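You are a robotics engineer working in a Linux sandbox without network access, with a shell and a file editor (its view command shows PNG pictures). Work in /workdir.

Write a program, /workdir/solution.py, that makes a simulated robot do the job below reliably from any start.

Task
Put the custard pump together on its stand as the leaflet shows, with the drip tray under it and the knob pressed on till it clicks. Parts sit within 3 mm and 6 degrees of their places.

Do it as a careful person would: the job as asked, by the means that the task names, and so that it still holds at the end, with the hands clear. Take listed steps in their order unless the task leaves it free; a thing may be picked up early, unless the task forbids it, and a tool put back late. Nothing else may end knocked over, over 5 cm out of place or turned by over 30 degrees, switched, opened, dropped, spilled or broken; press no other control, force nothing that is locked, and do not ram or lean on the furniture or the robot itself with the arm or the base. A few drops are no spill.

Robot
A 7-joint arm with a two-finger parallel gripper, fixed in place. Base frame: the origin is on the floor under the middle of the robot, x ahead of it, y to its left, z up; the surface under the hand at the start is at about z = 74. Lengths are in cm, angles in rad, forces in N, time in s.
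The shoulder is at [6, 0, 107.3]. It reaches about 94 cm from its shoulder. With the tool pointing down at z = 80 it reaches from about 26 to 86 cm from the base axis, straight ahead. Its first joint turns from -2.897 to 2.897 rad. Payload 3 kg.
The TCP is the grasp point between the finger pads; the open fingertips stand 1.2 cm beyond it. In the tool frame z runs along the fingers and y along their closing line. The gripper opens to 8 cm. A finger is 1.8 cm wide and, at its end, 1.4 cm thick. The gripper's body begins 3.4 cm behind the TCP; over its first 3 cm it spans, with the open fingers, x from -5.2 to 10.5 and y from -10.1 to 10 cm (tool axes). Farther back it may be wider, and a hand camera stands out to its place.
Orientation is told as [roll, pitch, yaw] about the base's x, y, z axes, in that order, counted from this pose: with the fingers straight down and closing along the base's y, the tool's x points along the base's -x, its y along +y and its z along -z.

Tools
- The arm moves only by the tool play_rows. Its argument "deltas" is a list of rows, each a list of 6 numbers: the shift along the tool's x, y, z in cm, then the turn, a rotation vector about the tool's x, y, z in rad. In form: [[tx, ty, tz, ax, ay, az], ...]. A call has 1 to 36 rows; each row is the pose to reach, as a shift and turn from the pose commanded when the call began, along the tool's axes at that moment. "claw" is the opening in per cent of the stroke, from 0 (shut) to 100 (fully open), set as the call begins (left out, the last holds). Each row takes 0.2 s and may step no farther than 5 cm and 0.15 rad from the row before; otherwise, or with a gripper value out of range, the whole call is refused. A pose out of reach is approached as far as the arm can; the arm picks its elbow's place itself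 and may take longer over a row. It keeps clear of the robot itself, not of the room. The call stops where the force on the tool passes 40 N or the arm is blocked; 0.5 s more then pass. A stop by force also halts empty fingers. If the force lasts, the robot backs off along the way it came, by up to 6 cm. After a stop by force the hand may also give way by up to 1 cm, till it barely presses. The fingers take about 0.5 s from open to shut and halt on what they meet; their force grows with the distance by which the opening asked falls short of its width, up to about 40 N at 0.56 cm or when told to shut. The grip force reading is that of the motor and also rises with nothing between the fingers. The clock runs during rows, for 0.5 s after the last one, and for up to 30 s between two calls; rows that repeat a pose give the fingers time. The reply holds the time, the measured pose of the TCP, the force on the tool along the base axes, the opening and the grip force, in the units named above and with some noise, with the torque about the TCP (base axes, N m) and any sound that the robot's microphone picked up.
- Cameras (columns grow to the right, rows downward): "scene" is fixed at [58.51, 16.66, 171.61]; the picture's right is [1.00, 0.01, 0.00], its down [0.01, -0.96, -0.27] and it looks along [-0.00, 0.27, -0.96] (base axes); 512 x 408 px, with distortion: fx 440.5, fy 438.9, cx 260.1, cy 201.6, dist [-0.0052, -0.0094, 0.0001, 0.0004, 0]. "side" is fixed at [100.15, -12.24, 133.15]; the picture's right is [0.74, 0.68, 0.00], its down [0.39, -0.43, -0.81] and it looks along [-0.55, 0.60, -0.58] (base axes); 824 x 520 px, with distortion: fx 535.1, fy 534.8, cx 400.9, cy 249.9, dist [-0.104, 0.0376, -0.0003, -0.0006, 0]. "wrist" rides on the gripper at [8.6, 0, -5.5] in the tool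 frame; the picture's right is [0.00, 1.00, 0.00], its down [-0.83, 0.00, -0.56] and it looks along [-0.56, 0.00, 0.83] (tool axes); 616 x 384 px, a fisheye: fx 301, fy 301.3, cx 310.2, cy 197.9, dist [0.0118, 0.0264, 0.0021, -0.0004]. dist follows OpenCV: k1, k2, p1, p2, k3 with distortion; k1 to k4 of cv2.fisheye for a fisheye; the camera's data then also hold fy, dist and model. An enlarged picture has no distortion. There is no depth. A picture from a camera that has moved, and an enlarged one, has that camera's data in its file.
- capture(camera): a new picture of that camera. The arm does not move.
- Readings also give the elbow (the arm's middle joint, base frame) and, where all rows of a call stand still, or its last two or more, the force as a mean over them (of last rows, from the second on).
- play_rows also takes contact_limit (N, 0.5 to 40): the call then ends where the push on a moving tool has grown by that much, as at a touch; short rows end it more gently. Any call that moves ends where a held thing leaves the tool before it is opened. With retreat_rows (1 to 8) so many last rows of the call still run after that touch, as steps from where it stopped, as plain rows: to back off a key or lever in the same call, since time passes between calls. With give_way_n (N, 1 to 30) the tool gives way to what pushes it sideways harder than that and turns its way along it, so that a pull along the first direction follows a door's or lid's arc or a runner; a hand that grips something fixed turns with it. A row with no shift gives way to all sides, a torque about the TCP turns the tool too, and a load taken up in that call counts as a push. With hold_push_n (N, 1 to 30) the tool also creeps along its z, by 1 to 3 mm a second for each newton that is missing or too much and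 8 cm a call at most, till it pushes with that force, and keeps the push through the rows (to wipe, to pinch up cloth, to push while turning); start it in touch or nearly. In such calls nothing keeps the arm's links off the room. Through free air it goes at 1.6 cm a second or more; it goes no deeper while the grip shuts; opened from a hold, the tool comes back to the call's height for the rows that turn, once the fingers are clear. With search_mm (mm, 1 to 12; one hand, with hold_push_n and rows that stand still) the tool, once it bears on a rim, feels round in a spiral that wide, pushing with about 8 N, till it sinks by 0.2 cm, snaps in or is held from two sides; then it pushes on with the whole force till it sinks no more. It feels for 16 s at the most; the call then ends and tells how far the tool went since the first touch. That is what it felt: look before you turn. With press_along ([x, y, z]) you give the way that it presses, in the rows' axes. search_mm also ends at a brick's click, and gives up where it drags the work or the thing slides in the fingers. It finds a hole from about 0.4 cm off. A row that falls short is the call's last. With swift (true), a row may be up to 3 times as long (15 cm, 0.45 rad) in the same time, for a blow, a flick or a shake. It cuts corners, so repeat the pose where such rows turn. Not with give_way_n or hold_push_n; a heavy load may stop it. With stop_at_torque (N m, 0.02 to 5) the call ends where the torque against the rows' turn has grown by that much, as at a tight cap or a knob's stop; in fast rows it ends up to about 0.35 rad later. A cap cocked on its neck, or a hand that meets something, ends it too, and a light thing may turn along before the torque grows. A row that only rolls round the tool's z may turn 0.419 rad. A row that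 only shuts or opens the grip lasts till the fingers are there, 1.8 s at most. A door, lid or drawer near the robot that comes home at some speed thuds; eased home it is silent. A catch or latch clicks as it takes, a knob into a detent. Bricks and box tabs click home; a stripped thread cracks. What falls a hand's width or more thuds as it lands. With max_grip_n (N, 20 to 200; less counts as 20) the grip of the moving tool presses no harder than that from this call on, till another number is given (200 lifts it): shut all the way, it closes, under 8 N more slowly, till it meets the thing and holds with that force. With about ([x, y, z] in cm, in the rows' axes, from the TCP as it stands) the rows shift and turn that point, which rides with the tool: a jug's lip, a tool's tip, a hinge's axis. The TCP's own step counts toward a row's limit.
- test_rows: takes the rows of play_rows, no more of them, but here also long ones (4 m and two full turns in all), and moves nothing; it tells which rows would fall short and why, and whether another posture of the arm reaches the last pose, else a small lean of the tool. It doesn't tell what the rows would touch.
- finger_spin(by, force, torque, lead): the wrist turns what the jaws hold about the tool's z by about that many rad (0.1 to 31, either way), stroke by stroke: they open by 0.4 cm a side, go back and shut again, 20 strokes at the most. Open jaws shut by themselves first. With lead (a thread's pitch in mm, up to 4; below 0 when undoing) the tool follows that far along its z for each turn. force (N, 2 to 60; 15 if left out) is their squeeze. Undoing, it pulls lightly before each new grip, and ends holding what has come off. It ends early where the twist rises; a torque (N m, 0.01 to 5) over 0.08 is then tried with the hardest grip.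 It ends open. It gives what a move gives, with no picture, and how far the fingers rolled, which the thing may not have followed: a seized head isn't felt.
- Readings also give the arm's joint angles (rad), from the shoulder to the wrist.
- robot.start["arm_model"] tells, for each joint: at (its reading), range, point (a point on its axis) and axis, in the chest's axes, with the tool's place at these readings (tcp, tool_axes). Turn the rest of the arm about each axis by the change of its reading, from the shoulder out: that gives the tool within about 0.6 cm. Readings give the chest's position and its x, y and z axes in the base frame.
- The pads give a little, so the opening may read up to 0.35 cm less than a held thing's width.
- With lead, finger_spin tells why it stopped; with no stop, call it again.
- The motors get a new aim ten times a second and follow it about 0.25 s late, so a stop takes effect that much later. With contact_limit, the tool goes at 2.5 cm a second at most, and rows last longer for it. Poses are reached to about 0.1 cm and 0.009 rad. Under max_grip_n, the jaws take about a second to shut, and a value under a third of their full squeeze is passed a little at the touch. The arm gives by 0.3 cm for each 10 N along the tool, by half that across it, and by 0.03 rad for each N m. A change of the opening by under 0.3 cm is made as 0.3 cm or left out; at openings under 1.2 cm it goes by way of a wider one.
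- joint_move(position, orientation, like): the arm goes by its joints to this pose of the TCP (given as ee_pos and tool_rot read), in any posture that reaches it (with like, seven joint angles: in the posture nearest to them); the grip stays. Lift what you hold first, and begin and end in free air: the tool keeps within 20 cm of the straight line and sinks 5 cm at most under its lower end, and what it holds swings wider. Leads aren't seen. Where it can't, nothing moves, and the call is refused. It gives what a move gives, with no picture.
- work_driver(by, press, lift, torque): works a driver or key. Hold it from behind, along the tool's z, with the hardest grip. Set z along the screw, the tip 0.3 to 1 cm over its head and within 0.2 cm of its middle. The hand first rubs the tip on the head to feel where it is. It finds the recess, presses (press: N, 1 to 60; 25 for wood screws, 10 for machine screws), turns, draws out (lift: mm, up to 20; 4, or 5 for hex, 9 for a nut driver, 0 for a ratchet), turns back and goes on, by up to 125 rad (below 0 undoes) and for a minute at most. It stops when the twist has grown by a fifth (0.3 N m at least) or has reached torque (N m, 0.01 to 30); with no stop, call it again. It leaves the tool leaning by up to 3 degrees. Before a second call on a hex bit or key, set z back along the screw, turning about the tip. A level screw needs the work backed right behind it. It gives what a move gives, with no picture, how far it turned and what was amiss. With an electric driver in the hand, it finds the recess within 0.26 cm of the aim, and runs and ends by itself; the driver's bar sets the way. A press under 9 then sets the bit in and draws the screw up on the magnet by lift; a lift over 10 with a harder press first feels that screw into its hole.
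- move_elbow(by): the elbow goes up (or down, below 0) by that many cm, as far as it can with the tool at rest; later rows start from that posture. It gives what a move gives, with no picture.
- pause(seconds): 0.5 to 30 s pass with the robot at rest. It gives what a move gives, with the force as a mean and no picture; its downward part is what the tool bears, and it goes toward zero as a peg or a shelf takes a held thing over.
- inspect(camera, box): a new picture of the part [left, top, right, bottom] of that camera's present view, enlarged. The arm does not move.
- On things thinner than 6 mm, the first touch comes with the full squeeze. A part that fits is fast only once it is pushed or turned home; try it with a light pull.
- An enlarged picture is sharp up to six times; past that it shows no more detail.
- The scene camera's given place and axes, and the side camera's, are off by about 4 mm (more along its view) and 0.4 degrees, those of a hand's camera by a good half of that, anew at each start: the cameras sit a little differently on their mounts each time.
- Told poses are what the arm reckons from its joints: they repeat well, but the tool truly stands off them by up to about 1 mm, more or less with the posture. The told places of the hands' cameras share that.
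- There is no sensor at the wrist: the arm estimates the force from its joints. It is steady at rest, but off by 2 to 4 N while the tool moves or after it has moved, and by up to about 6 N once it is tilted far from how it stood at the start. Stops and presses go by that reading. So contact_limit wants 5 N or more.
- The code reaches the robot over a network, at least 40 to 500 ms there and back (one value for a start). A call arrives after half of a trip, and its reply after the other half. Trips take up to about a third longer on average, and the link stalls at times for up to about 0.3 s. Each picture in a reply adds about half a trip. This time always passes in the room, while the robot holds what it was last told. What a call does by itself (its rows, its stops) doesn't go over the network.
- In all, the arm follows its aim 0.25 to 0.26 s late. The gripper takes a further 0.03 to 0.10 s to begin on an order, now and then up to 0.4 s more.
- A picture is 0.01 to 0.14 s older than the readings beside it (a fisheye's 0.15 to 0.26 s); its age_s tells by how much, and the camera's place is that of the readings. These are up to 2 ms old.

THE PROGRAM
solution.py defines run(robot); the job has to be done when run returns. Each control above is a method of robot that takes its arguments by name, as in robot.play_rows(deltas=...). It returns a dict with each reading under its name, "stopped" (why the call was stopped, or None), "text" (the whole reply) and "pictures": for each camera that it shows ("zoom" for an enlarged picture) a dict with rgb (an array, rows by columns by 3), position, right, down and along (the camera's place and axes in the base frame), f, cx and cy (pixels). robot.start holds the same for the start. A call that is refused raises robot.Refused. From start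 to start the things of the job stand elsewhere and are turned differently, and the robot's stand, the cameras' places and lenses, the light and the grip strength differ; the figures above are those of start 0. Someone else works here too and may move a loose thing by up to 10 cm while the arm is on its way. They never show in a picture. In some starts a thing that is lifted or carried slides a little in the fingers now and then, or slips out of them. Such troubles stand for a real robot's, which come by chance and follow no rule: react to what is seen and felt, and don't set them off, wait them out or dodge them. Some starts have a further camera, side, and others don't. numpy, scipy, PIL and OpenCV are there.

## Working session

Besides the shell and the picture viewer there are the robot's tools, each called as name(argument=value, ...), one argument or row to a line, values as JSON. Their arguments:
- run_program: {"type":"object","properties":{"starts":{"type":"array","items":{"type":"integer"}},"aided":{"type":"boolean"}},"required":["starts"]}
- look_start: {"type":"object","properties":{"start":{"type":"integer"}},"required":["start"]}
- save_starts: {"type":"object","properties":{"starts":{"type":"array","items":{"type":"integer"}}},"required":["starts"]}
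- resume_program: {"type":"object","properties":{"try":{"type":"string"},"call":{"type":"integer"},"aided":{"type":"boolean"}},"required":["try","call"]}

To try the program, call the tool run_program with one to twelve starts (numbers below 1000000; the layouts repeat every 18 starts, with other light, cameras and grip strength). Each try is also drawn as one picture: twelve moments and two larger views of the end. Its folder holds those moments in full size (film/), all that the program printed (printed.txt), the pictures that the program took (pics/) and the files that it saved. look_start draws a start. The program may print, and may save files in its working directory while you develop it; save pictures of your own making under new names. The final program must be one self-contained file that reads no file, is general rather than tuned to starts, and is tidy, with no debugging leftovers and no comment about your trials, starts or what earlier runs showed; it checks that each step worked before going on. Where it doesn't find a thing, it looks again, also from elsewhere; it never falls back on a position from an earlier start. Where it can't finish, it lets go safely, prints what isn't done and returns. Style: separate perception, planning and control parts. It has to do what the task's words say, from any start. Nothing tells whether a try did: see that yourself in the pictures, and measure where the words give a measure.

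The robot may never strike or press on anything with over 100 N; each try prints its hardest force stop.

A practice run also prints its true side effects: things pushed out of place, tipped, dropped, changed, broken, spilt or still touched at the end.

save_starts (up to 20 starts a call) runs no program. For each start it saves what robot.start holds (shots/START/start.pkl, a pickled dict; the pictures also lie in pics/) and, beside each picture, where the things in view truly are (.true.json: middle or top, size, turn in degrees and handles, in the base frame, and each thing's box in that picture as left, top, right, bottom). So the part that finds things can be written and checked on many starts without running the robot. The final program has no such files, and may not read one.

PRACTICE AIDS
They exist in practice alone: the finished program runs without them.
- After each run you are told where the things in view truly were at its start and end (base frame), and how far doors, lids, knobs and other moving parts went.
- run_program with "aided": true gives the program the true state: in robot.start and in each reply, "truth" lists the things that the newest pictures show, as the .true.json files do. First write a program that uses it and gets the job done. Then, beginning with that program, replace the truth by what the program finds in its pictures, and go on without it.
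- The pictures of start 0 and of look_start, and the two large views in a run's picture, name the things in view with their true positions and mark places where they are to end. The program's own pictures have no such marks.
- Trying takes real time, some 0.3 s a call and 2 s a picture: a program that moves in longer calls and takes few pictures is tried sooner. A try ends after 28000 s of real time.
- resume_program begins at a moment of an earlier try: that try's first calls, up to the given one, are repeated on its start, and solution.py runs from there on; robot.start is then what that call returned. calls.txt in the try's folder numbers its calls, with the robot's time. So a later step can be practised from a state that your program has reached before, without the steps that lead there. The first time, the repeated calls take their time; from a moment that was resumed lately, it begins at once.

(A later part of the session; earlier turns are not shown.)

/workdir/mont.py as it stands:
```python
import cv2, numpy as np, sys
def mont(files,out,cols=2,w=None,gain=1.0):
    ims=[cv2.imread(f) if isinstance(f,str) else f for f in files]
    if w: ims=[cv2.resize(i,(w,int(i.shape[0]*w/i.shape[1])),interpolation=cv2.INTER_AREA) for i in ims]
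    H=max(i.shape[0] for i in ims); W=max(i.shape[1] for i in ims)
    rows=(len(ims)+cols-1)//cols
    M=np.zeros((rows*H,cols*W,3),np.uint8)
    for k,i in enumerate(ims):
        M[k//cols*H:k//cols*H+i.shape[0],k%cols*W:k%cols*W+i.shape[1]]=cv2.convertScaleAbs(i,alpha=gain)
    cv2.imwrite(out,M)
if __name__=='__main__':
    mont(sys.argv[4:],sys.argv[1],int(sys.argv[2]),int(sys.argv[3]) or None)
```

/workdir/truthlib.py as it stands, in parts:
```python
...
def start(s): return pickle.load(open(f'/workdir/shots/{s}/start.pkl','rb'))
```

View /workdir/pics/a.png

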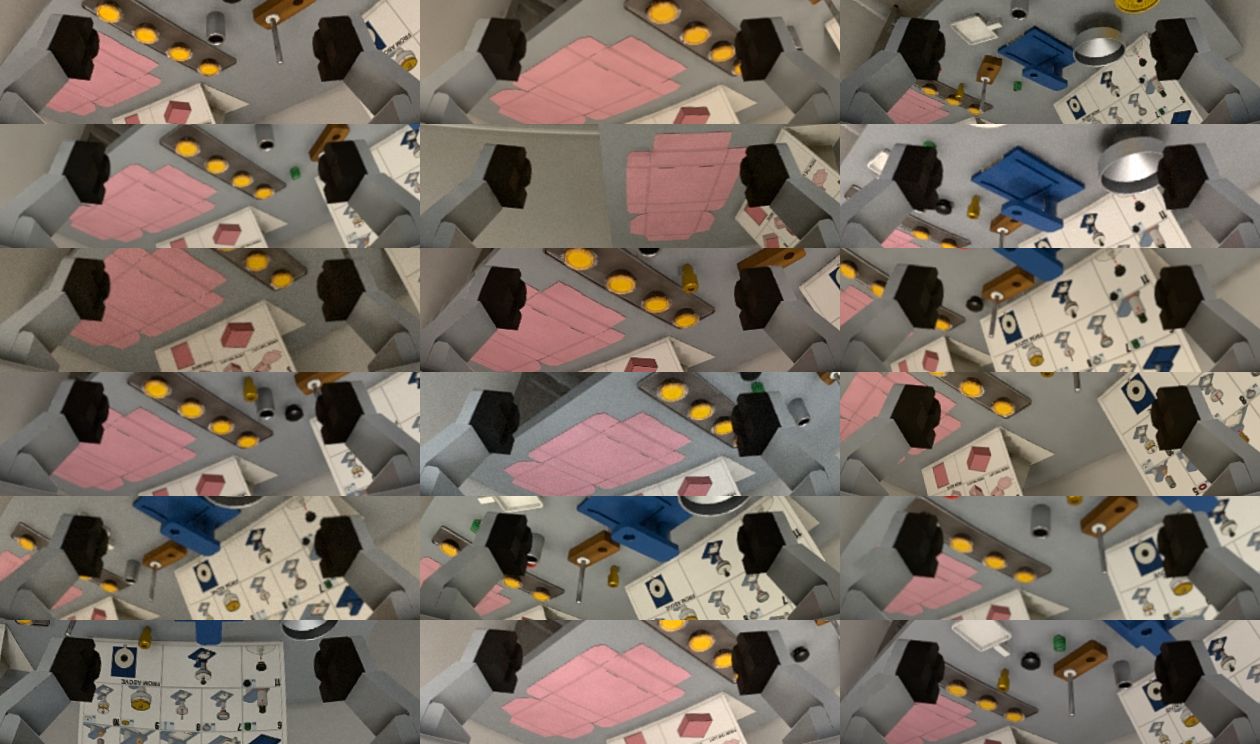

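```bash
cd /workdir; cat > explib.py <<'E'
import numpy as np, time, pickle, cv2
from scipy.spatial.transform import Rotation as Rot
R0=np.diag([-1.,1,-1])
def ori(yaw,tilt=0.):
    return Rot.from_euler('z',yaw,degrees=True).as_matrix()@Rot.from_euler('y',-tilt,degrees=True).as_matrix()@R0
LOG=[]
class Arm:
    def __init__(s,robot):
        s.r=robot; s.last=robot.start; s.cams=dict(robot.start['pictures'])
        s.p=np.array(s.last['ee_pos']); s.R=Rot.from_euler('xyz',s.last['tool_rot']).as_matrix()@R0
    def go(s,p,R=None,step=3.,**kw):
        p=np.array(p,float); R=s.R if R is None else R
        d=s.R.T@(p-s.p); w=Rot.from_matrix(s.R.T@R).as_rotvec()
        n=int(max(1,np.ceil(np.linalg.norm(d)/step),np.ceil(np.linalg.norm(w)/0.12)))
        rows=[list(np.r_[d,w]*k/n) for k in range(1,n+1)]
        rows+=[rows[-1]]*kw.pop('wait',0)
        s.last=s.r.play_rows(deltas=rows,**kw); s.p=p; s.R=R
        l=s.last
        print('go',np.round(p,2),'->',l['ee_pos'],np.round(np.array(l['tool_rot'])-Rot.from_matrix(R@R0.T).as_euler('xyz'),3),l['stopped'],'F',l['wrist_force'],'w',l['gripper_width'],l['grasp_force'])
        if l['stopped']: print(l['text'])
        return s.last
    def zoom(s,cam,P,half,tag):
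        c=s.cams[cam]; P=np.array(P,float)
        if cam=='wrist':
            Rc=np.array([[0,1,0],[-.826,0,-.563],[-.563,0,.826]]); q=Rc@(s.R.T@(P-s.p)-[8.64,-.03,-5.4])
            th=np.arctan2(np.hypot(q[0],q[1]),q[2]); rd=th*(1+.0118*th**2+.0264*th**4); u=q[:2]/np.hypot(*q[:2])*rd*301+[310.2,197.9]; W,H=616,384
        else:
            q=np.array([c['right'],c['down'],c['along']])@(P-c['position']); x=q[:2]/q[2]; r2=x@x
            u=x*(1+c['dist'][0]*r2+c['dist'][1]*r2*r2)*c['f']+[c['cx'],c['cy']]; H,W=c['rgb'].shape[:2]
        h=half*c['f']/np.linalg.norm(q)
        box=[max(0,u[0]-h),max(0,u[1]-h),min(W,u[0]+h),min(H,u[1]+h)]
        r=s.r.inspect(camera=cam,box=[int(b) for b in box]); z=r['pictures']['zoom']
        LOG.append(dict(tag=tag,pic=z,ee=s.last['ee_pos'],rot=s.last['tool_rot'],box=box,truth=r.get('truth'),w=s.last['gripper_width']))
        cv2.imwrite('z_%s.png'%tag,z['rgb'][:,:,::-1]); print('zoom',tag,np.round(box),r['text'][:40],z['f'],z['cx'],z['cy'])
        return r
    def save(s): pickle.dump(LOG,open('log.pkl','wb'))
E
cat explib.py > solution.py; cat >> solution.py <<'E'
def run(robot):
    a=Arm(robot)
    T={t['name'].split()[-1]:np.array(t['centre']) for t in robot.start['truth'] if t['name']!='narrow tray'}
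    def view(P,yaw,tilt,dist,half,tag,off=0.):
        R=ori(yaw,tilt); p=P-R@(np.array([8.64,0,-5.4])+dist*np.array([-np.sin(.6+off),0,np.cos(.6+off)]))
        a.go(p,R); a.zoom('wrist',P,half,tag)
    a.go([45,35,100],ori(40))
    for k,(y,t,d) in enumerate([(40,0,20),(130,0,20),(200,0,20),(130,-20,20),(40,-20,20),(-50,0,20),(-50,20,26),(40,20,26),(40,0,30)]):
        view(T['lid'],y,t,d,7,'lid%d'%k)
    view(T['sieve'],50,0,18,6.5,'sieve0'); view(T['sieve'],-30,0,18,6.5,'sieve1')
    a.go(a.p+[0,0,8])
    view(T['hopper']+[0,0,2],45,0,23,7.5,'hopper0'); view(T['hopper']+[0,0,2],45,-25,23,7.5,'hopper1');view(T['hopper']+[0,0,2],-30,0,23,7.5,'hopper2')
    view(T['stand'],36,0,27,11,'stand0'); view(T['stand'],36,-25,25,11,'stand1');view(T['stand'],126,0,27,11,'stand2');view(T['stand'],36,25,32,11,'stand3'); view(T['stand'],-50,0,27,11,'stand4')
    view(T['tray'],30,0,22,7.5,'tray0'); view(T['tray'],130,0,22,7.5,'tray1'); view(T['tray'],130,-25,22,7.5,'tray2')
    S=np.array([68,18,104.])
    def show(n,off,z,yaw,half,claw=60,dz=0):
        P=np.r_[T[n][:2]+off,z]
        a.go([a.p[0],a.p[1],97]); a.go([P[0],P[1],97],ori(yaw),claw=claw)
        if n not in('plunger','hopper'):
            a.go(P+[0,0,5]); a.zoom('wrist',T[n],half,n+'_pre')
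        a.go(P+[0,0,0]); a.go(P,claw=0,wait=3); a.go(P+[0,0,2],step=1); a.go([P[0],P[1],104])
        c=a.R.T@(T[n]-P)
        a.zoom('wrist',a.p+a.R@c,half,n+'_held')
        for tl in (35,68):
            a.go(S,ori(-46,tl)); a.zoom('side',a.p+a.R@c,half,n+'_side%d'%tl)
        a.go([P[0],P[1],100],ori(yaw)); a.go(P+[0,0,3]); a.go(P+[0,0,.05],step=.6); a.go(P+[0,0,.05],claw=claw,wait=2); a.go(P+[0,0,3],step=1)
    o=np.zeros(2)
    show('ring',o,75.4,20,3,70); show('barrel',o,78.6,-30,4,70); show('knob',o,76.6,-40,3,70); show('plunger',o,85,20,7); show('nozzle',o,78.6,40,3.5)
    show('spring',o,76.8,35,2.5); show('lid',o,76.6,45,6.5); show('sieve',o,76.2,55,6)
    show('hopper',5.2*np.array([np.cos(np.radians(-45)),np.sin(np.radians(-45))]),80.6,45,7.5,40)
    a.go(a.p+[0,0,10]); a.save()
E
```

```text
(no output)
```

run_program(
  starts=[0],
  aided=true,
)

```text
start 0: the program ran to its end; ended at 378 s after 205 calls; force stops 1, the hardest at 46 N; side effects: none; picture: runs/004_start0/film.png
truly, at the start (base frame, cm): custard pump stand middle [51.3, 35.2, 77.8], turned -54.0 degrees; drip tray middle [66.1, 18.0, 74.9], turned 47.0 degrees; pump nozzle middle [60.6, 48.2, 76.4], turned 175.0 degrees; seal ring middle [60.5, 12.2, 74.4], turned 54.0 degrees; pump barrel middle [76.7, 24.2, 76.6], turned 83.0 degrees; plunger spring middle [40.9, 28.0, 75.3], turned 61.0 degrees; custard hopper middle [49.0, 58.6, 77.6], turned -26.0 degrees; pump plunger middle [74.7, 34.2, 80.1], turned -45.0 degrees; custard sieve middle [29.8, 57.0, 75.0], turned -117.0 degrees; hopper lid middle [38.0, 44.7, 75.3], turned -53.0 degrees; plunger knob middle [68.8, 26.8, 75.3], turned -26.0 degrees; pump parts holder middle [72.7, 36.1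, 75.1], turned -45.0 degrees
truly, at the end (base frame, cm): custard pump stand middle [51.3, 35.2, 77.8], turned -54.0 degrees; drip tray middle [66.1, 18.0, 74.9], turned 47.0 degrees; pump nozzle middle [60.6, 48.2, 76.4], turned 175.0 degrees; seal ring middle [60.3, 12.4, 74.4], turned 54.0 degrees; pump barrel middle [76.7, 24.2, 76.6], turned 83.0 degrees; plunger spring middle [40.9, 28.0, 75.3], turned 61.0 degrees; custard hopper middle [49.0, 58.6, 77.6], turned -26.0 degrees; pump plunger middle [74.6, 34.1, 80.1], turned -46.0 degrees; custard sieve middle [29.9, 57.1, 75.0], turned -101.0 degrees; hopper lid middle [37.9, 44.7, 75.3], turned -54.0 degrees; plunger knob middle [68.8, 26.8, 75.3], turned -26.0 degrees; custard pump leaflet middle [74.1, 66.9, 87.3], turned -31.0 degrees; pump parts holder middle [72.7, 36.1, 75.1], turned -44.0 degrees
[66.07, 16.16, 104.94] [ 0.276  0.011 -0.249] None F [-0.5, -2.2, 0.1] w 1.55 40.4
zoom sieve_side68 [306. 181. 429. 304.] 4.19 times; it has an f, cx and cy of it 2239.4 552.3 294.0
go [ 29.8  57.  100. ] -> [28.04, 55.31, 100.84] [-0.019 -0.096  0.002] None F [-0.4, 0.7, 0.0] w 1.55 39.9
go [29.8 57.  79.2] -> [29.55, 56.76, 80.12] [-0.019 -0.099  0.002] None F [-1.0, 0.8, -1.3] w 1.55 40.0
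go [29.8  57.   76.25] -> [29.72, 56.95, 77.21] [-0.019 -0.099  0.002] None F [-1.7, -0.9, -0.1] w 1.55 40.2
go [29.8  57.   76.25] -> [29.7, 56.96, 77.22] [-0.019 -0.099  0.002] None F [-1.7, -1.1, 0.1] w 4.77 0.1
go [29.8 57.  79.2] -> [29.47, 56.7, 80.18] [-0.019 -0.099  0.002] None F [0.1, 0.3, -1.1] w 4.77 0.0
go [29.8 57.  97. ] -> [28.29, 55.46, 97.81] [-0.019 -0.099  0.002] None F [-0.5, 0.9, -1.6] w 4.77 0.0
go [52.68 54.92 97.  ] -> [51.05, 53.56, 99.31] [ 0.    -0.098  0.007] None F [-2.0, 0.5, -1.1] w 3.16 0.1
go [52.68 54.92 80.6 ] -> [52.21, 54.62, 83.1] [ 0.    -0.098  0.007] None F [-1.3, -1.0, -0.2] w 3.16 0.1
go [52.68 54.92 80.6 ] -> [52.23, 54.61, 83.11] [ 0.    -0.098 -0.001] None F [-2.0, -1.5, 0.4] w 0.0 31.1
go [52.68 54.92 82.6 ] -> [52.08, 54.43, 85.08] [ 0.    -0.098 -0.001] None F [0.6, 2.0, -0.5] w 0.0 31.3
go [ 52.68  54.92 104.  ] -> [50.56, 53.0, 106.36] [ 0.    -0.098 -0.001] None F [-0.5, -0.7, -0.1] w 0.0 30.7
zoom hopper_held [263.  83. 607. 384.] 1.11 times; it has an f, cx and cy of it 333.9 61.3 230.1
go [ 68.  18. 104.] -> [66.11, 16.1, 104.84] [ 0.124  0.005 -0.073] None F [-1.4, -0.8, -0.8] w 0.0 31.8
zoom hopper_side35 [345. 186. 497. 337.] 3.38 times; it has an f, cx and cy of it 1810.5 345.0 220.7
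go [ 68.  18. 104.] -> [66.06, 16.13, 104.84] [ 0.256  0.014 -0.232] None F [-2.8, -0.9, -0.2] w 0.0 31.1
zoom hopper_side68 [344. 179. 500. 335.] 3.27 times; it has an f, cx and cy of it 1751.6 343.8 236.8
go [ 52.68  54.92 100.  ] -> [50.84, 53.24, 102.39] [-0.002 -0.105  0.009] None F [0.8, 0.5, 0.5] w 0.0 31.6
go [52.68 54.92 83.6 ] -> [52.03, 54.4, 86.01] [-0.002 -0.101  0.006] None F [1.0, 1.0, 0.9] w 0.0 30.9
go [52.68 54.92 80.65] -> [52.18, 54.65, 83.1] [-0.002 -0.101  0.006] None F [-0.4, 0.5, 0.4] w 0.0 31.2
go [52.68 54.92 80.65] -> [52.16, 54.65, 83.1] [-0.002 -0.101  0.006] None F [-0.7, 0.4, -0.2] w 3.19 0.0
go [52.68 54.92 83.6 ] -> [52.04, 54.43, 86.11] [-0.002 -0.103  0.006] None F [0.3, 0.5, -1.5] w 3.19 0.2
go [52.68 54.92 93.6 ] -> [51.33, 53.7, 96.02] [-0.002 -0.103  0.006] None F [0.4, 0.2, -0.3] w 3.19 0.1
```

```bash
cd /workdir; grep -n -v '^zoom' runs/004_start0/printed.txt | awk 'NR<=40 || /w [0-3]\.[0-9]* [2-9][0-9]/' | awk '!s[$(NF-1)]++ || NR<=24' | cut -c1-170; grep -n -A16 -B3 -i 'force\b.*N\|stopped' runs/004_start0/printed.txt | cut -c1-250 | head -50
```

```text
1:go [ 45.  35. 100.] -> [44.98, 35.07, 100.0] [0.002 0.    0.003] None F [0.9, -0.4, 0.8] w 8.0 0.1
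2:go [35.97 42.99 86.41] -> [35.91, 43.04, 86.41] [ 0.    -0.002 -0.   ] None F [0.7, 0.6, 1.0] w 8.0 0.0
4:go [39.71 42.67 86.41] -> [39.69, 42.65, 86.42] [0.002 0.002 0.   ] None F [0.3, 1.4, 0.3] w 8.0 0.1
6:go [40.49 45.61 86.41] -> [40.5, 45.64, 86.42] [0.    0.004 0.006] None F [-1.1, -1.7, 0.7] w 8.0 0.0
8:go [37.16 45.7  86.64] -> [37.14, 45.67, 86.64] [-0.005 -0.001 -0.009] None F [-1.2, 0.2, 1.2] w 8.0 0.1
10:go [39.   45.54 86.64] -> [39.0, 45.55, 86.62] [ 0.     0.003 -0.   ] None F [0.4, 1.5, 0.4] w 8.0 0.0
12:go [36.29 46.73 86.41] -> [36.31, 46.78, 86.43] [ 0.005  0.002 -0.003] None F [-1.0, 1.2, 1.2] w 8.0 0.0
14:go [30.82 53.26 88.32] -> [30.97, 53.15, 88.3] [-0.003  0.002  0.004] None F [-1.7, -1.0, 0.1] w 8.0 0.0
16:go [29.44 37.52 88.32] -> [29.61, 37.41, 88.35] [ 0.002 -0.002 -0.001] None F [0.3, 0.6, 0.9] w 8.0 0.0
18:go [31.64 39.37 94.66] -> [31.64, 39.34, 94.64] [ 0.    -0.001 -0.003] None F [0.6, 0.2, -0.1] w 8.0 0.0
20:go [28.82 55.83 84.46] -> [28.81, 55.85, 84.41] [0.002 0.003 0.001] None F [-1.8, 0.7, -0.3] w 8.0 0.0
22:go [28.48 57.76 84.46] -> [28.45, 57.72, 84.47] [0.    0.003 0.001] None F [-1.3, 0.8, 1.0] w 8.0 0.1
24:go [28.48 57.76 92.46] -> [28.43, 57.7, 92.46] [0.    0.003 0.002] None F [-0.5, 0.8, 0.7] w 8.0 0.0
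25:go [45.93 55.53 93.18] -> [45.9, 55.54, 93.2] [0.002 0.005 0.004] None F [-1.1, 0.4, 0.7] w 8.0 0.2
27:go [50.27 59.87 93.75] -> [49.24, 58.79, 93.61] [ 0.004 -0.102  0.004] None F [0.2, 1.5, -0.3] w 8.0 0.1
29:go [45.24 60.77 93.18] -> [44.28, 59.76, 92.73] [ 0.101 -0.025  0.001] None F [-0.9, 0.5, -0.1] w 8.0 0.0
31:go [45.96 31.32 94.68] -> [44.89, 30.26, 92.12] [ 0.017 -0.101  0.007] None F [-0.1, 0.8, 0.7] w 8.0 0.1
33:go [52.49 36.07 93.92] -> [51.54, 35.08, 92.2] [ 0.016 -0.097  0.004] None F [-1.2, 0.7, 1.1] w 8.0 0.1
35:go [55.18 29.86 94.68] -> [54.19, 28.79, 92.7] [-0.103 -0.016  0.004] None F [-0.5, 0.1, -1.4] w 8.0 0.2
37:go [37.2  24.96 92.86] -> [36.35, 24.05, 89.21] [ 0.017 -0.1   -0.014] None F [0.1, -0.9, 0.3] w 8.0 0.0
39:go [47.05 40.26 94.68] -> [46.01, 39.2, 92.86] [ 0.101  0.005 -0.   ] None F [-0.5, -0.1, -2.1] w 8.0 0.1
41:go [62.82 16.11 87.66] -> [62.35, 15.52, 85.23] [ 0.026 -0.096  0.003] None F [-0.9, 1.0, 0.6] w 8.0 0.1
43:go [68.53 15.1  87.66] -> [67.97, 14.53, 85.58] [-0.1  -0.01  0.  ] None F [0.7, 0.3, 0.2] w 8.0 0.0
45:go [64.84 19.5  88.06] -> [64.26, 18.94, 86.1] [-0.106 -0.01  -0.042] None F [-0.2, -0.9, 0.3] w 8.0 0.1
48:go [60.5 12.2 97. ] -> [59.34, 11.06, 94.14] [ 0.042 -0.094 -0.002] None F [-0.3, 0.3, 0.3] w 5.61 0.1
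52:clock: 93.8
53:ee_pos: [60.66, 12.31, 75.48]
54:tool_rot: [0.04, -0.093, 0.349]
55:wrist_force: [-1.1, -0.5, 1.0]
56:wrist_torque: [0.13, -0.12, -0.1]
57:gripper_width: 5.61
58:grasp_force: 0.1
59:joint angles: [-1.948, -0.983, 2.206, 2.075, 1.356, 0.773, -0.986]
60:elbow: [22.8, 24.51, 120.8]
61:joints allow a turn about the tool's z of: [2.967, -2.967]
62:chest position: [-0.01, 0.0, 107.31]
66:go [60.5 12.2 75.4] -> [60.67, 12.33, 75.52] [ 0.042 -0.094 -0.   ] None F [-0.6, -0.2, 3.3] w 1.86 37.8
74:go [ 60.5  12.2 100. ] -> [58.92, 10.63, 99.94] [ 0.044 -0.091  0.002] None F [-0.4, 0.1, -0.4] w 1.83 38.2
84:go [76.7 24.2 78.6] -> [76.53, 24.1, 80.61] [ 0.096 -0.032  0.002] None F [0.4, 0.5, 2.4] w 0.0 31.1
154:go [40.9 28.  76.8] -> [40.89, 28.02, 76.54] [ 0.018 -0.096  0.003] None F [0.1, 0.7, 0.2] w 2.2 40.1
172:go [38.  44.7 76.6] -> [37.98, 44.67, 77.35] [ 0.    -0.099  0.004] None F [-0.9, -0.9, 1.0] w 2.05 40.1
190:go [29.8 57.  76.2] -> [29.74, 57.0, 77.21] [-0.019 -0.094  0.003] None F [0.6, 0.0, 0.7] w 1.55 40.2
48-go [60.5 12.2 97. ] -> [59.34, 11.06, 94.14] [ 0.042 -0.094 -0.002] None F [-0.3, 0.3, 0.3] w 5.61 0.1
49-go [60.5 12.2 80.4] -> [60.52, 12.16, 77.5] [ 0.042 -0.092 -0.   ] None F [-0.1, 1.2, 0.5] w 5.61 0.0
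50-zoom ring_pre [248. 150. 374. 276.] 4.70 times; it has an f, cx and cy of it 1415.6 308.8 235.1
51:go [60.5 12.2 75.4] -> [60.66, 12.31, 75.48] [ 0.04  -0.093 -0.   ] stopped in row 2: the force on the tool passed its limit at 46 N (the readings are from after the stop); the commanded pose is now the measured one F [-1.1, -0.5, 1.0] w 5.61 0.1
52-clock: 93.8
53-ee_pos: [60.66, 12.31, 75.48]
54-tool_rot: [0.04, -0.093, 0.349]
55-wrist_force: [-1.1, -0.5, 1.0]
56-wrist_torque: [0.13, -0.12, -0.1]
57-gripper_width: 5.61
58-grasp_force: 0.1
59-joint angles: [-1.948, -0.983, 2.206, 2.075, 1.356, 0.773, -0.986]
60-elbow: [22.8, 24.51, 120.8]
61-joints allow a turn about the tool's z of: [2.967, -2.967]
62-chest position: [-0.01, 0.0, 107.31]
63-chest axes: [[1.0, 0.0, 0.0001], [0.0, 1.0, 0.0], [-0.0001, 0.0, 1.0]]
64-stops so far: 1, the hardest at 46 N
65:stopped in row 2: the force on the tool passed its limit at 46 N (the readings are from after the stop); the commanded pose is now the measured one
66-go [60.5 12.2 75.4] -> [60.67, 12.33, 75.52] [ 0.042 -0.094 -0.   ] None F [-0.6, -0.2, 3.3] w 1.86 37.8
67-go [60.5 12.2 77.4] -> [60.52, 12.26, 77.43] [ 0.042 -0.093 -0.   ] None F [0.7, 0.9, 0.0] w 1.86 38.4
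68-go [ 60.5  12.2 104. ] -> [58.57, 10.34, 103.98] [ 0.042 -0.093 -0.   ] None F [0.3, -0.2, 0.0] w 1.86 38.0
69-zoom ring_held [227. 215. 395. 383.] 3.10 times; it has an f, cx and cy of it 934.1 304.7 -50.2
70-go [ 68.  18. 104.] -> [66.14, 16.15, 104.89] [ 0.117  0.002 -0.061] None F [-1.7, -1.2, -1.3] w 1.86 38.5
71-zoom ring_side35 [338. 212. 398. 273.] 8.46 times; it has an f, cx and cy of it 4525.0 694.6 329.8
72-go [ 68.  18. 104.] -> [66.1, 16.18, 104.86] [ 0.267  0.016 -0.244] None F [-1.0, -1.7, 0.2] w 1.86 37.8
73-zoom ring_side68 [337. 210. 399. 271.] 8.32 times; it has an f, cx and cy of it 4452.8 690.1 341.1
74-go [ 60.5  12.2 100. ] -> [58.92, 10.63, 99.94] [ 0.044 -0.091  0.002] None F [-0.4, 0.1, -0.4] w 1.83 38.2
75-go [60.5 12.2 78.4] -> [60.46, 12.1, 78.4] [ 0.044 -0.092 -0.   ] None F [0.4, 1.5, 0.1] w 1.83 37.9
76-go [60.5  12.2  75.45] -> [60.7, 12.35, 75.53] [ 0.042 -0.092 -0.002] None F [0.4, -0.1, 1.7] w 1.83 38.2
77-go [60.5  12.2  75.45] -> [60.61, 12.38, 75.54] [ 0.044 -0.092 -0.002] None F [0.9, 0.0, 1.0] w 5.64 0.1
78-go [60.5 12.2 78.4] -> [60.44, 12.1, 78.5] [ 0.044 -0.095 -0.001] None F [-0.7, 0.4, -0.6] w 5.64 0.1
79-go [60.5 12.2 97. ] -> [59.07, 10.86, 96.95] [ 0.042 -0.093 -0.   ] None F [0.9, 1.0, 0.0] w 5.64 0.1
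80-go [76.7 24.2 97. ] -> [75.23, 22.77, 98.95] [ 0.092 -0.029 -0.003] None F [-0.4, 1.0, 1.2] w 5.64 0.0
81-go [76.7 24.2 83.6] -> [76.22, 23.78, 85.67] [ 0.096 -0.032  0.002] None F [-0.1, 0.0, 1.6] w 5.64 0.0
```

```bash
cd /workdir/runs/004_start0; python3 ../../mont.py ../../pics/a.png 4 400 z_lid0.png z_lid3.png z_sieve0.png z_hopper0.png z_stand0.png z_stand2.png z_tray0.png z_ring_held.png; python3 ../../mont.py ../../pics/b.png 3 540 z_spring_side35.png z_lid_side35.png z_lid_side68.png z_sieve_side35.png z_sieve_side68.png z_ring_side68.png
```

```text
(no output)
```

View /workdir/pics/a.png

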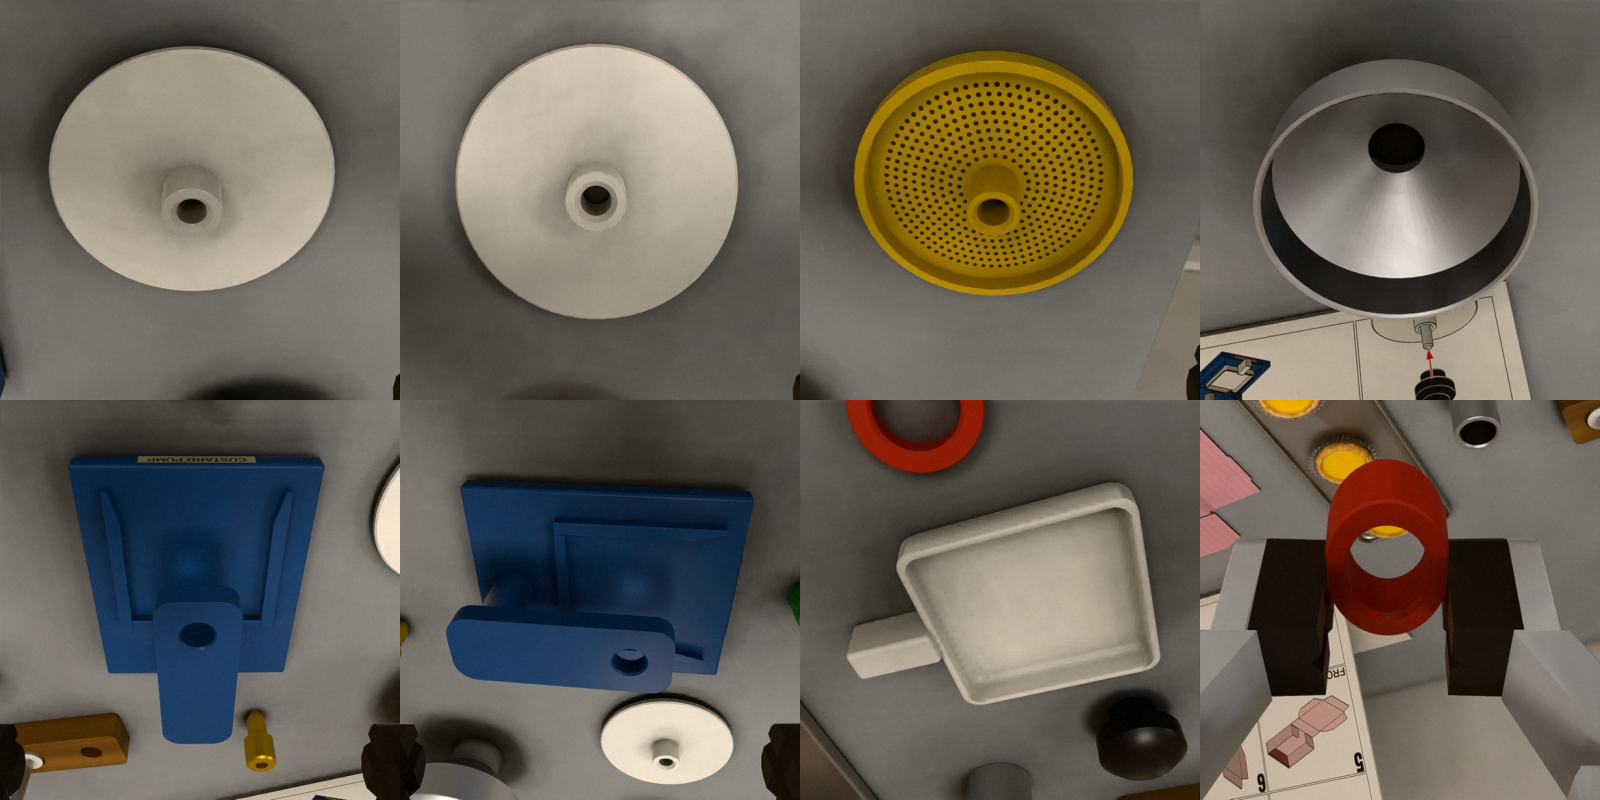

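View /workdir/pics/b.png

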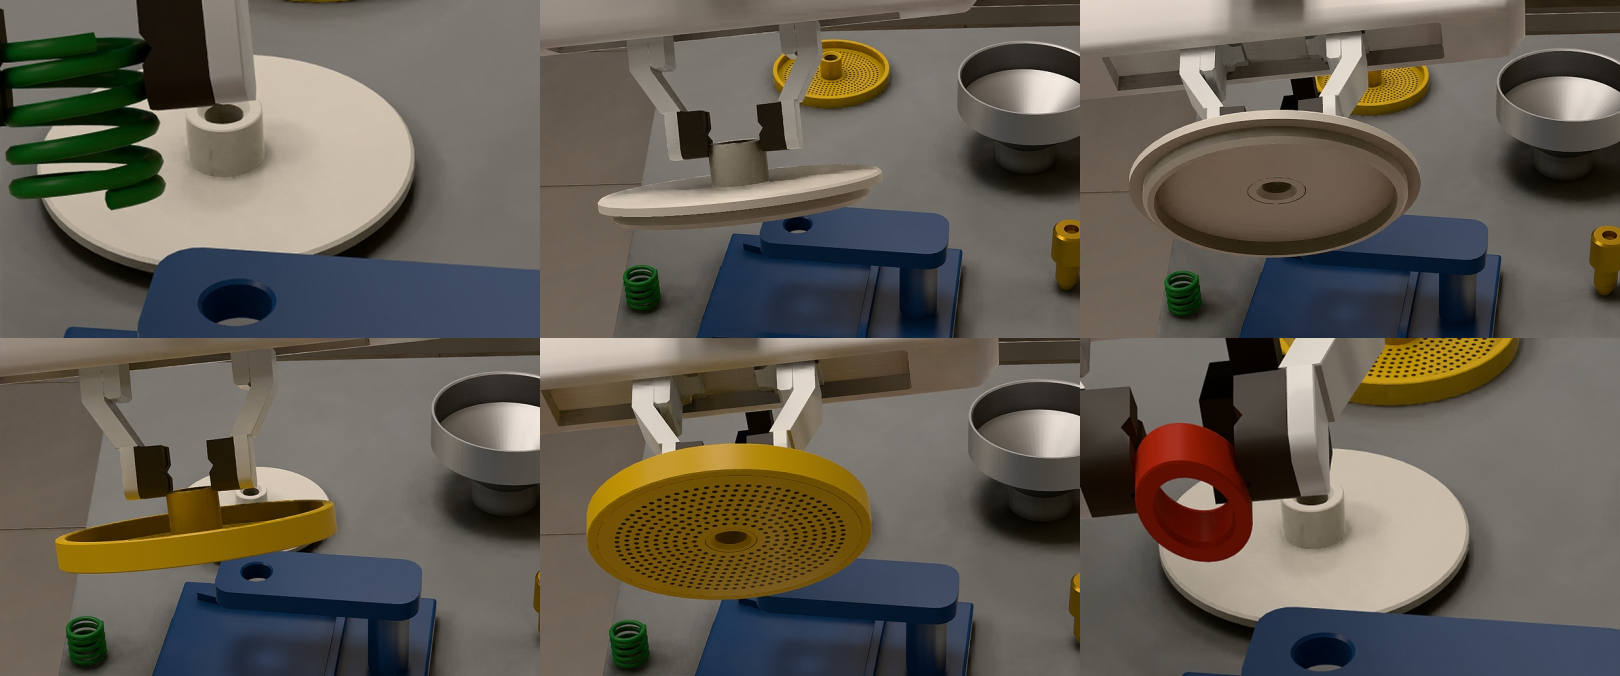

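```bash
cd /workdir; python3 - <<'E'
s=open('explib.py').read()
s=s.replace("s.p=p; s.R=R\n        l=s.last","l=s.last; s.p=np.array(l['ee_pos']); s.R=Rot.from_euler('xyz',l['tool_rot']).as_matrix()@R0")
s=s.replace("    def zoom(","""    def hold(s,n=3,**kw):
        l=s.last=s.r.play_rows(deltas=[[0]*6]*n,**kw); print('hold',kw,l['ee_pos'],l['stopped'],'F',l['wrist_force'],'w',l['gripper_width'],l['grasp_force']); return l
    def zoom(""")
s=s.replace("l['grasp_force'])\n        if","l['grasp_force'],'q',l['joint angles'][:3])\n        if")
s=s.replace("if l['stopped']: print(l['text'])","")
open('explib.py','w').write(s)
E
cat explib.py > solution.py; cat >> solution.py <<'E'
def run(robot):
    a=Arm(robot)
    T={t['name'].split()[-1]:np.array(t['centre']) for t in robot.start['truth'] if t['name']!='narrow tray'}
    S=np.array([68,18,104.])
    def show(n,off,z,yaw,half,claw=60,shut=0):
        P=np.r_[T[n][:2]+off,z]
        a.go([a.p[0],a.p[1],97]); a.go([P[0],P[1],97],ori(yaw),claw=claw)
        a.go(P+[0,0,5],ori(yaw)); a.zoom('wrist',T[n],half,n+'_pre')
        a.go(P+[0,0,2],ori(yaw)); a.go(P,ori(yaw),step=.7); a.go(P,ori(yaw)); a.hold(claw=shut); a.go(P+[0,0,2],step=1); a.go([P[0],P[1],104])
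        c=ori(yaw).T@(T[n]-P)
        a.zoom('wrist',a.p+a.R@c,half,n+'_held')
        for tl in (35,62):
            a.go(S,ori(-46,tl)); a.zoom('side',a.p+a.R@c,half,n+'_side%d'%tl)
        a.go([P[0],P[1],100],ori(yaw)); a.go(P+[0,0,3],ori(yaw)); a.go(P+[0,0,.05],ori(yaw),step=.6); a.hold(claw=claw); a.go(P+[0,0,3],step=1)
    o=np.zeros(2)
    a.go(S,ori(-46,35)); a.zoom('side',a.p,6,'pad0')
    a.go(S,ori(-46,35)@Rot.from_euler('z',50,degrees=True).as_matrix()); a.zoom('side',a.p+a.R@[0,4,0],2.5,'pad1');  a.zoom('side',a.p+a.R@[0,-4,0],2.5,'pad2'); a.zoom('side',a.p+a.R@[0,0,-8],16,'hand1')
    a.go(S,ori(-46,35)@Rot.from_euler('z',90,degrees=True).as_matrix()); a.zoom('side',a.p+a.R@[0,0,-8],16,'hand2')
    a.go(S,ori(-46,35));a.zoom('side',a.p+a.R@[0,0,-8],16,'hand0')
    a.go(S,ori(0,0))
    show('ring',o,75.4,20,3,70,45); show('barrel',o,78.6,-30,4,70); show('knob',o,76.6,-40,3,70); show('plunger',o,85,20,7); show('nozzle',o,78.6,40,3.5)
    show('spring',o,76.8,35,2.5); show('lid',o,76.6,45,6.5); show('sieve',o,76.2,55,6)
    show('hopper',5.2*np.array([np.cos(np.radians(-45)),np.sin(np.radians(-45))]),80.6,45,7.5,40)
    show('tray',4.0*np.array([np.cos(np.radians(-43)),np.sin(np.radians(-43))]),75.6,137,7.5,40)
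    a.go(a.p+[0,0,10]); a.save()
E
```

```text
(no output)
```

run_program(
  starts=[0],
  aided=true,
)

```text
start 0: the program crashed; ended at 278 s after 169 calls; force stops 4, the hardest at 53 N; side effects: none; picture: runs/005_start0/film.png
truly, at the start (base frame, cm): custard pump stand middle [51.3, 35.2, 77.8], turned -54.0 degrees; drip tray middle [66.1, 18.0, 74.9], turned 47.0 degrees; pump nozzle middle [60.6, 48.2, 76.4], turned 175.0 degrees; seal ring middle [60.5, 12.2, 74.4], turned 54.0 degrees; pump barrel middle [76.7, 24.2, 76.6], turned 83.0 degrees; plunger spring middle [40.9, 28.0, 75.3], turned 61.0 degrees; custard hopper middle [49.0, 58.6, 77.6], turned -26.0 degrees; pump plunger middle [74.7, 34.2, 80.1], turned -45.0 degrees; custard sieve middle [29.8, 57.0, 75.0], turned -117.0 degrees; hopper lid middle [38.0, 44.7, 75.3], turned -53.0 degrees; plunger knob middle [68.8, 26.8, 75.3], turned -26.0 degrees; pump parts holder middle [72.7, 36.1, 75.1], turned -45.0 degrees
truly, at the end (base frame, cm): 
, -2.0] w 4.8 0.1 q [2.857, -1.084, -1.571]
go [29.8 57.  76.2] -> [36.06, 47.79, 96.64] [ 0.    -0.002 -0.134] None F [1.0, 1.2, 0.1] w 4.8 0.1 q [2.857, -1.063, -1.581]
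hold {'claw': 0} [36.07, 47.79, 96.64] None F [0.9, 0.9, 0.2] w 0.0 30.9
go [29.8 57.  78.2] -> [36.09, 47.77, 96.52] [0. 0. 0.] None F [-0.2, 0.8, 0.4] w 0.0 30.9 q [2.859, -1.063, -1.583]
go [ 29.8  57.  104. ] -> [36.06, 47.88, 96.65] [0. 0. 0.] None F [0.1, 0.8, -0.2] w 0.0 30.9 q [2.861, -1.063, -1.583]
zoom sieve_held [145. 128. 477. 384.] 1.45 times; it has an f, cx and cy of it 437.0 307.1 192.9
go [ 68.  18. 104.] -> [67.95, 17.77, 103.98] [ 0.005  0.004 -0.009] None F [-0.7, 0.5, 1.4] w 0.0 31.3 q [2.428, -0.719, -1.756]
zoom sieve_side35 [305. 184. 427. 306.] 4.22 times; it has an f, cx and cy of it 2257.5 562.1 279.3
go [ 68.  18. 104.] -> [68.0, 18.07, 103.91] [ 0.007 -0.004 -0.   ] None F [-2.5, -2.3, 0.8] w 0.0 30.9 q [2.498, -0.969, -1.655]
zoom sieve_side62 [307. 182. 430. 305.] 4.22 times; it has an f, cx and cy of it 2259.1 551.5 287.9
go [ 29.8  57.  100. ] -> [38.76, 47.96, 101.05] [-0.187 -0.216 -0.351] None F [-1.0, 0.4, 0.7] w 0.0 31.1 q [2.861, -0.808, -1.588]
go [29.8 57.  79.2] -> [38.7, 47.92, 100.94] [-0.187 -0.216 -0.353] None F [0.0, 0.4, 1.0] w 0.0 30.5 q [2.861, -0.806, -1.588]
Traceback (most recent call last):
  File "solution.py", line 59, in run
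    show('spring',o,76.8,35,2.5); show('lid',o,76.6,45,6.5); show('sieve',o,76.2,55,6)
                                                             ~~~~^^^^^^^^^^^^^^^^^^^^^
  File "solution.py", line 51, in show
    a.go([P[0],P[1],100],ori(yaw)); a.go(P+[0,0,3],ori(yaw)); a.go(P+[0,0,.05],ori(yaw),step=.6); a.hold(claw=claw); a.go(P+[0,0,3],step=1)
                                                              ~~~~^^^^^^^^^^^^^^^^^^^^^^^^^^^^^^
  File "solution.py", line 17, in go
    s.last=s.r.play_rows(deltas=rows,**kw); l=s.last; s.p=np.array(l['ee_pos']); s.R=Rot.from_euler('xyz',l['tool_rot']).as_matrix()@R0
           ~~~~~~~~~~~~~^^^^^^^^^^^^^^^^^^
Refused: the rows must be a list of 1 to 36 entries
```

```bash
cd /workdir; grep -v '^zoom' runs/005_start0/printed.txt | sed 's/(the readings.*measured one//' | cut -c1-175 | awk 'NR<=24 || /^hold .*claw.: (0|45)/ || /stopped/' | head -50; grep '^go' runs/005_start0/printed.txt | sed 's/.* q //' | awk 'NR%4==0' | tr '\n' ' '
```

```text
go [ 68.  18. 104.] -> [68.0, 17.93, 104.0] [-0.     0.002 -0.004] None F [-1.3, -1.2, -0.2] w 8.0 0.1 q [0.361, 0.239, 0.035]
go [ 68.  18. 104.] -> [68.0, 18.06, 104.07] [-0.001  0.004  0.001] None F [-1.3, -1.2, 0.3] w 8.0 0.0 q [1.503, 0.585, -1.246]
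go [ 68.  18. 104.] -> [67.99, 18.06, 103.9] [ 0.007 -0.004  0.004] None F [-0.7, -1.6, 0.1] w 8.0 0.1 q [1.566, 1.635, -1.801]
go [ 68.  18. 104.] -> [67.99, 17.97, 104.06] [0.002 0.002 0.004] None F [-1.6, -1.8, 0.3] w 8.0 0.1 q [1.614, 1.307, -1.628]
go [ 68.  18. 104.] -> [68.03, 18.0, 103.94] [ 0.002  0.004 -0.005] None F [1.1, 0.9, 0.7] w 8.0 0.2 q [1.311, 0.881, -1.41]
go [68.03 18.   97.  ] -> [68.07, 17.96, 96.98] [ 0.001 -0.002 -0.002] None F [0.2, 0.4, 0.6] w 8.0 0.1 q [1.293, 0.944, -1.325]
go [60.5 12.2 97. ] -> [60.41, 12.22, 97.01] [-0.003 -0.004  0.002] None F [0.0, 0.6, -1.0] w 5.61 0.1 q [1.531, 0.81, -1.473]
go [60.5 12.2 80.4] -> [60.55, 12.17, 80.4] [-0.004  0.002 -0.   ] None F [-0.3, 0.4, 1.3] w 5.61 0.0 q [1.302, 0.983, -1.098]
go [60.5 12.2 77.4] -> [60.45, 12.22, 77.42] [ 0.005  0.    -0.   ] None F [-0.4, 0.2, -0.2] w 5.61 0.0 q [1.257, 1.014, -1.028]
go [60.5 12.2 75.4] -> [60.52, 12.17, 75.37] [-0.003  0.004 -0.   ] None F [-0.5, -0.1, -0.1] w 5.61 0.0 q [1.237, 1.061, -1.0]
go [60.5 12.2 75.4] -> [60.52, 12.21, 75.45] [0.005 0.    0.001] None F [-1.2, 0.2, 0.5] w 5.61 0.0 q [1.234, 1.054, -0.998]
hold {'claw': 45} [60.53, 12.2, 75.44] None F [-1.2, -0.1, 0.8] w 3.6 0.2
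go [60.5 12.2 77.4] -> [60.46, 12.22, 77.41] [-0.     0.    -0.001] None F [-0.6, 0.4, -1.6] w 3.63 0.8 q [1.257, 1.019, -1.031]
go [ 60.5  12.2 104. ] -> [60.4, 12.23, 103.93] [-0.     0.     0.002] None F [-0.8, 0.6, 0.2] w 3.6 0.0 q [1.59, 0.752, -1.606]
go [ 68.  18. 104.] -> [68.0, 17.96, 104.06] [ 0.005 -0.003 -0.006] None F [-2.7, -1.9, -1.1] w 3.6 0.0 q [1.614, 1.33, -1.639]
go [ 68.  18. 104.] -> [68.03, 18.08, 104.03] [-0.002  0.     0.002] None F [-2.3, -0.6, -0.1] w 3.6 0.1 q [1.716, 1.536, -1.583]
go [ 60.5  12.2 100. ] -> [60.45, 12.17, 100.03] [-0.003  0.002  0.002] None F [0.0, 1.1, 0.4] w 3.6 0.1 q [1.501, 0.459, -1.372]
go [60.5 12.2 78.4] -> [60.58, 12.16, 78.4] [ 0.003  0.002 -0.002] None F [-0.5, 0.2, 1.3] w 3.6 0.0 q [1.084, 0.798, -0.834]
go [60.5  12.2  75.45] -> [60.43, 12.21, 75.42] [-0.005 -0.003 -0.001] None F [-0.1, 1.2, 0.4] w 3.6 0.0 q [1.04, 0.848, -0.768]
hold {'claw': 70} [60.43, 12.2, 75.39] None F [-0.4, 0.2, 0.2] w 5.61 0.1
go [60.5 12.2 78.4] -> [60.55, 12.15, 78.39] [0. 0. 0.] None F [0.4, 0.9, -0.7] w 5.61 0.1 q [1.093, 0.799, -0.838]
go [60.55 12.15 97.  ] -> [60.53, 12.18, 97.02] [0. 0. 0.] None F [0.4, 0.9, 1.1] w 5.61 0.0 q [1.436, 0.492, -1.29]
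go [76.7 24.2 97. ] -> [76.75, 24.24, 96.98] [-0.005  0.005 -0.   ] None F [-0.2, 0.8, 1.2] w 5.61 0.1 q [0.915, 1.012, -1.012]
go [76.7 24.2 83.6] -> [76.78, 24.26, 83.64] [0.008 0.002 0.004] None F [0.1, 0.5, 0.0] w 5.61 0.0 q [0.911, 1.182, -0.941]
hold {'claw': 0} [76.68, 24.26, 78.58] None F [-1.4, -0.8, 0.0] w 3.41 40.0
go [68.8 26.8 78.6] -> [69.63, 27.11, 81.32] [ 0.11  -0.011 -0.002] stopped in row 2: the force on the tool passed its limit at 51 N  F [1.3, 1.8, 1.2] w 5.61 0.1 q [1.129, 1.
go [68.8 26.8 76.6] -> [69.84, 27.14, 81.0] [ 0.154 -0.016  0.   ] stopped in row 5: the force on the tool passed its limit at 48 N  F [-1.6, 0.8, 2.5] w 5.61 0.0 q [1.112, 1.
go [68.8 26.8 76.6] -> [70.23, 27.16, 81.12] [ 0.138 -0.011 -0.002] stopped in row 2: the force on the tool passed its limit at 53 N  F [0.1, 1.6, 4.2] w 5.61 0.1 q [1.094, 1.
hold {'claw': 0} [70.24, 27.01, 81.18] None F [-0.3, -1.0, 4.3] w 0.0 31.0
go [68.8  26.8  76.65] -> [69.5, 27.21, 81.1] [ 0.15  -0.016  0.003] stopped in row 3: the force on the tool passed its limit at 49 N  F [0.0, 0.6, -0.6] w 0.0 0.0 q [1.101, 0
hold {'claw': 0} [74.7, 34.28, 85.06] None F [0.3, -0.1, 1.2] w 0.93 39.8
hold {'claw': 0} [60.65, 48.23, 78.67] None F [-0.8, -0.4, 1.0] w 2.33 40.0
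hold {'claw': 0} [40.86, 28.05, 76.76] None F [0.8, 1.4, -0.1] w 2.17 40.1
hold {'claw': 0} [38.03, 44.65, 76.64] None F [0.5, 0.3, 2.0] w 2.08 40.3
hold {'claw': 0} [36.07, 47.79, 96.64] None F [0.9, 0.9, 0.2] w 0.0 30.9
[1.614, 1.307, -1.628] [1.302, 0.983, -1.098] [1.257, 1.019, -1.031] [1.501, 0.459, -1.372] [1.436, 0.492, -1.29] [0.883, 1.251, -0.888] [1.62, 1.051, -1.503] [0.867, 1.232, -0.859] [1.138, 1.035, -0.922] [1.1, 0.97, -0.812] [1.211, 0.785, -1.087] [1.218, 0.798, -1.038] [0.894, 1.124, -0.74] [1.611, 0.949, -1.456] [0.848, 1.091, -0.653] [1.159, 0.951, -0.593] [1.15, 1.005, -0.579] [1.161, 0.724, -0.627] [1.154, 0.757, -0.611] [1.232, 0.454, -0.433] [1.206, 0.351, -0.888] [2.621, -0.822, -2.129] [2.861, -1.234, -1.84] [2.847, -1.401, -1.824] [2.782, -1.318, -1.389] [2.782, -1.342, -1.44] [2.857, -1.084, -1.571] [2.428, -0.719, -1.756] 
```

```bash
cd /workdir/runs/005_start0; python3 ../../mont.py ../../pics/a.png 3 540 z_pad0.png z_pad1.png z_pad2.png z_hand0.png z_hand1.png z_hand2.png z_barrel_side62.png z_plunger_side35.png z_nozzle_side35.png;  python3 ../../mont.py ../../pics/b.png 4 400 z_ring_held.png z_barrel_held.png z_plunger_held.png z_nozzle_held.png z_spring_held.png z_lid_held.png z_knob_pre.png z_spring_pre.png
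```

```text
(no output)
```

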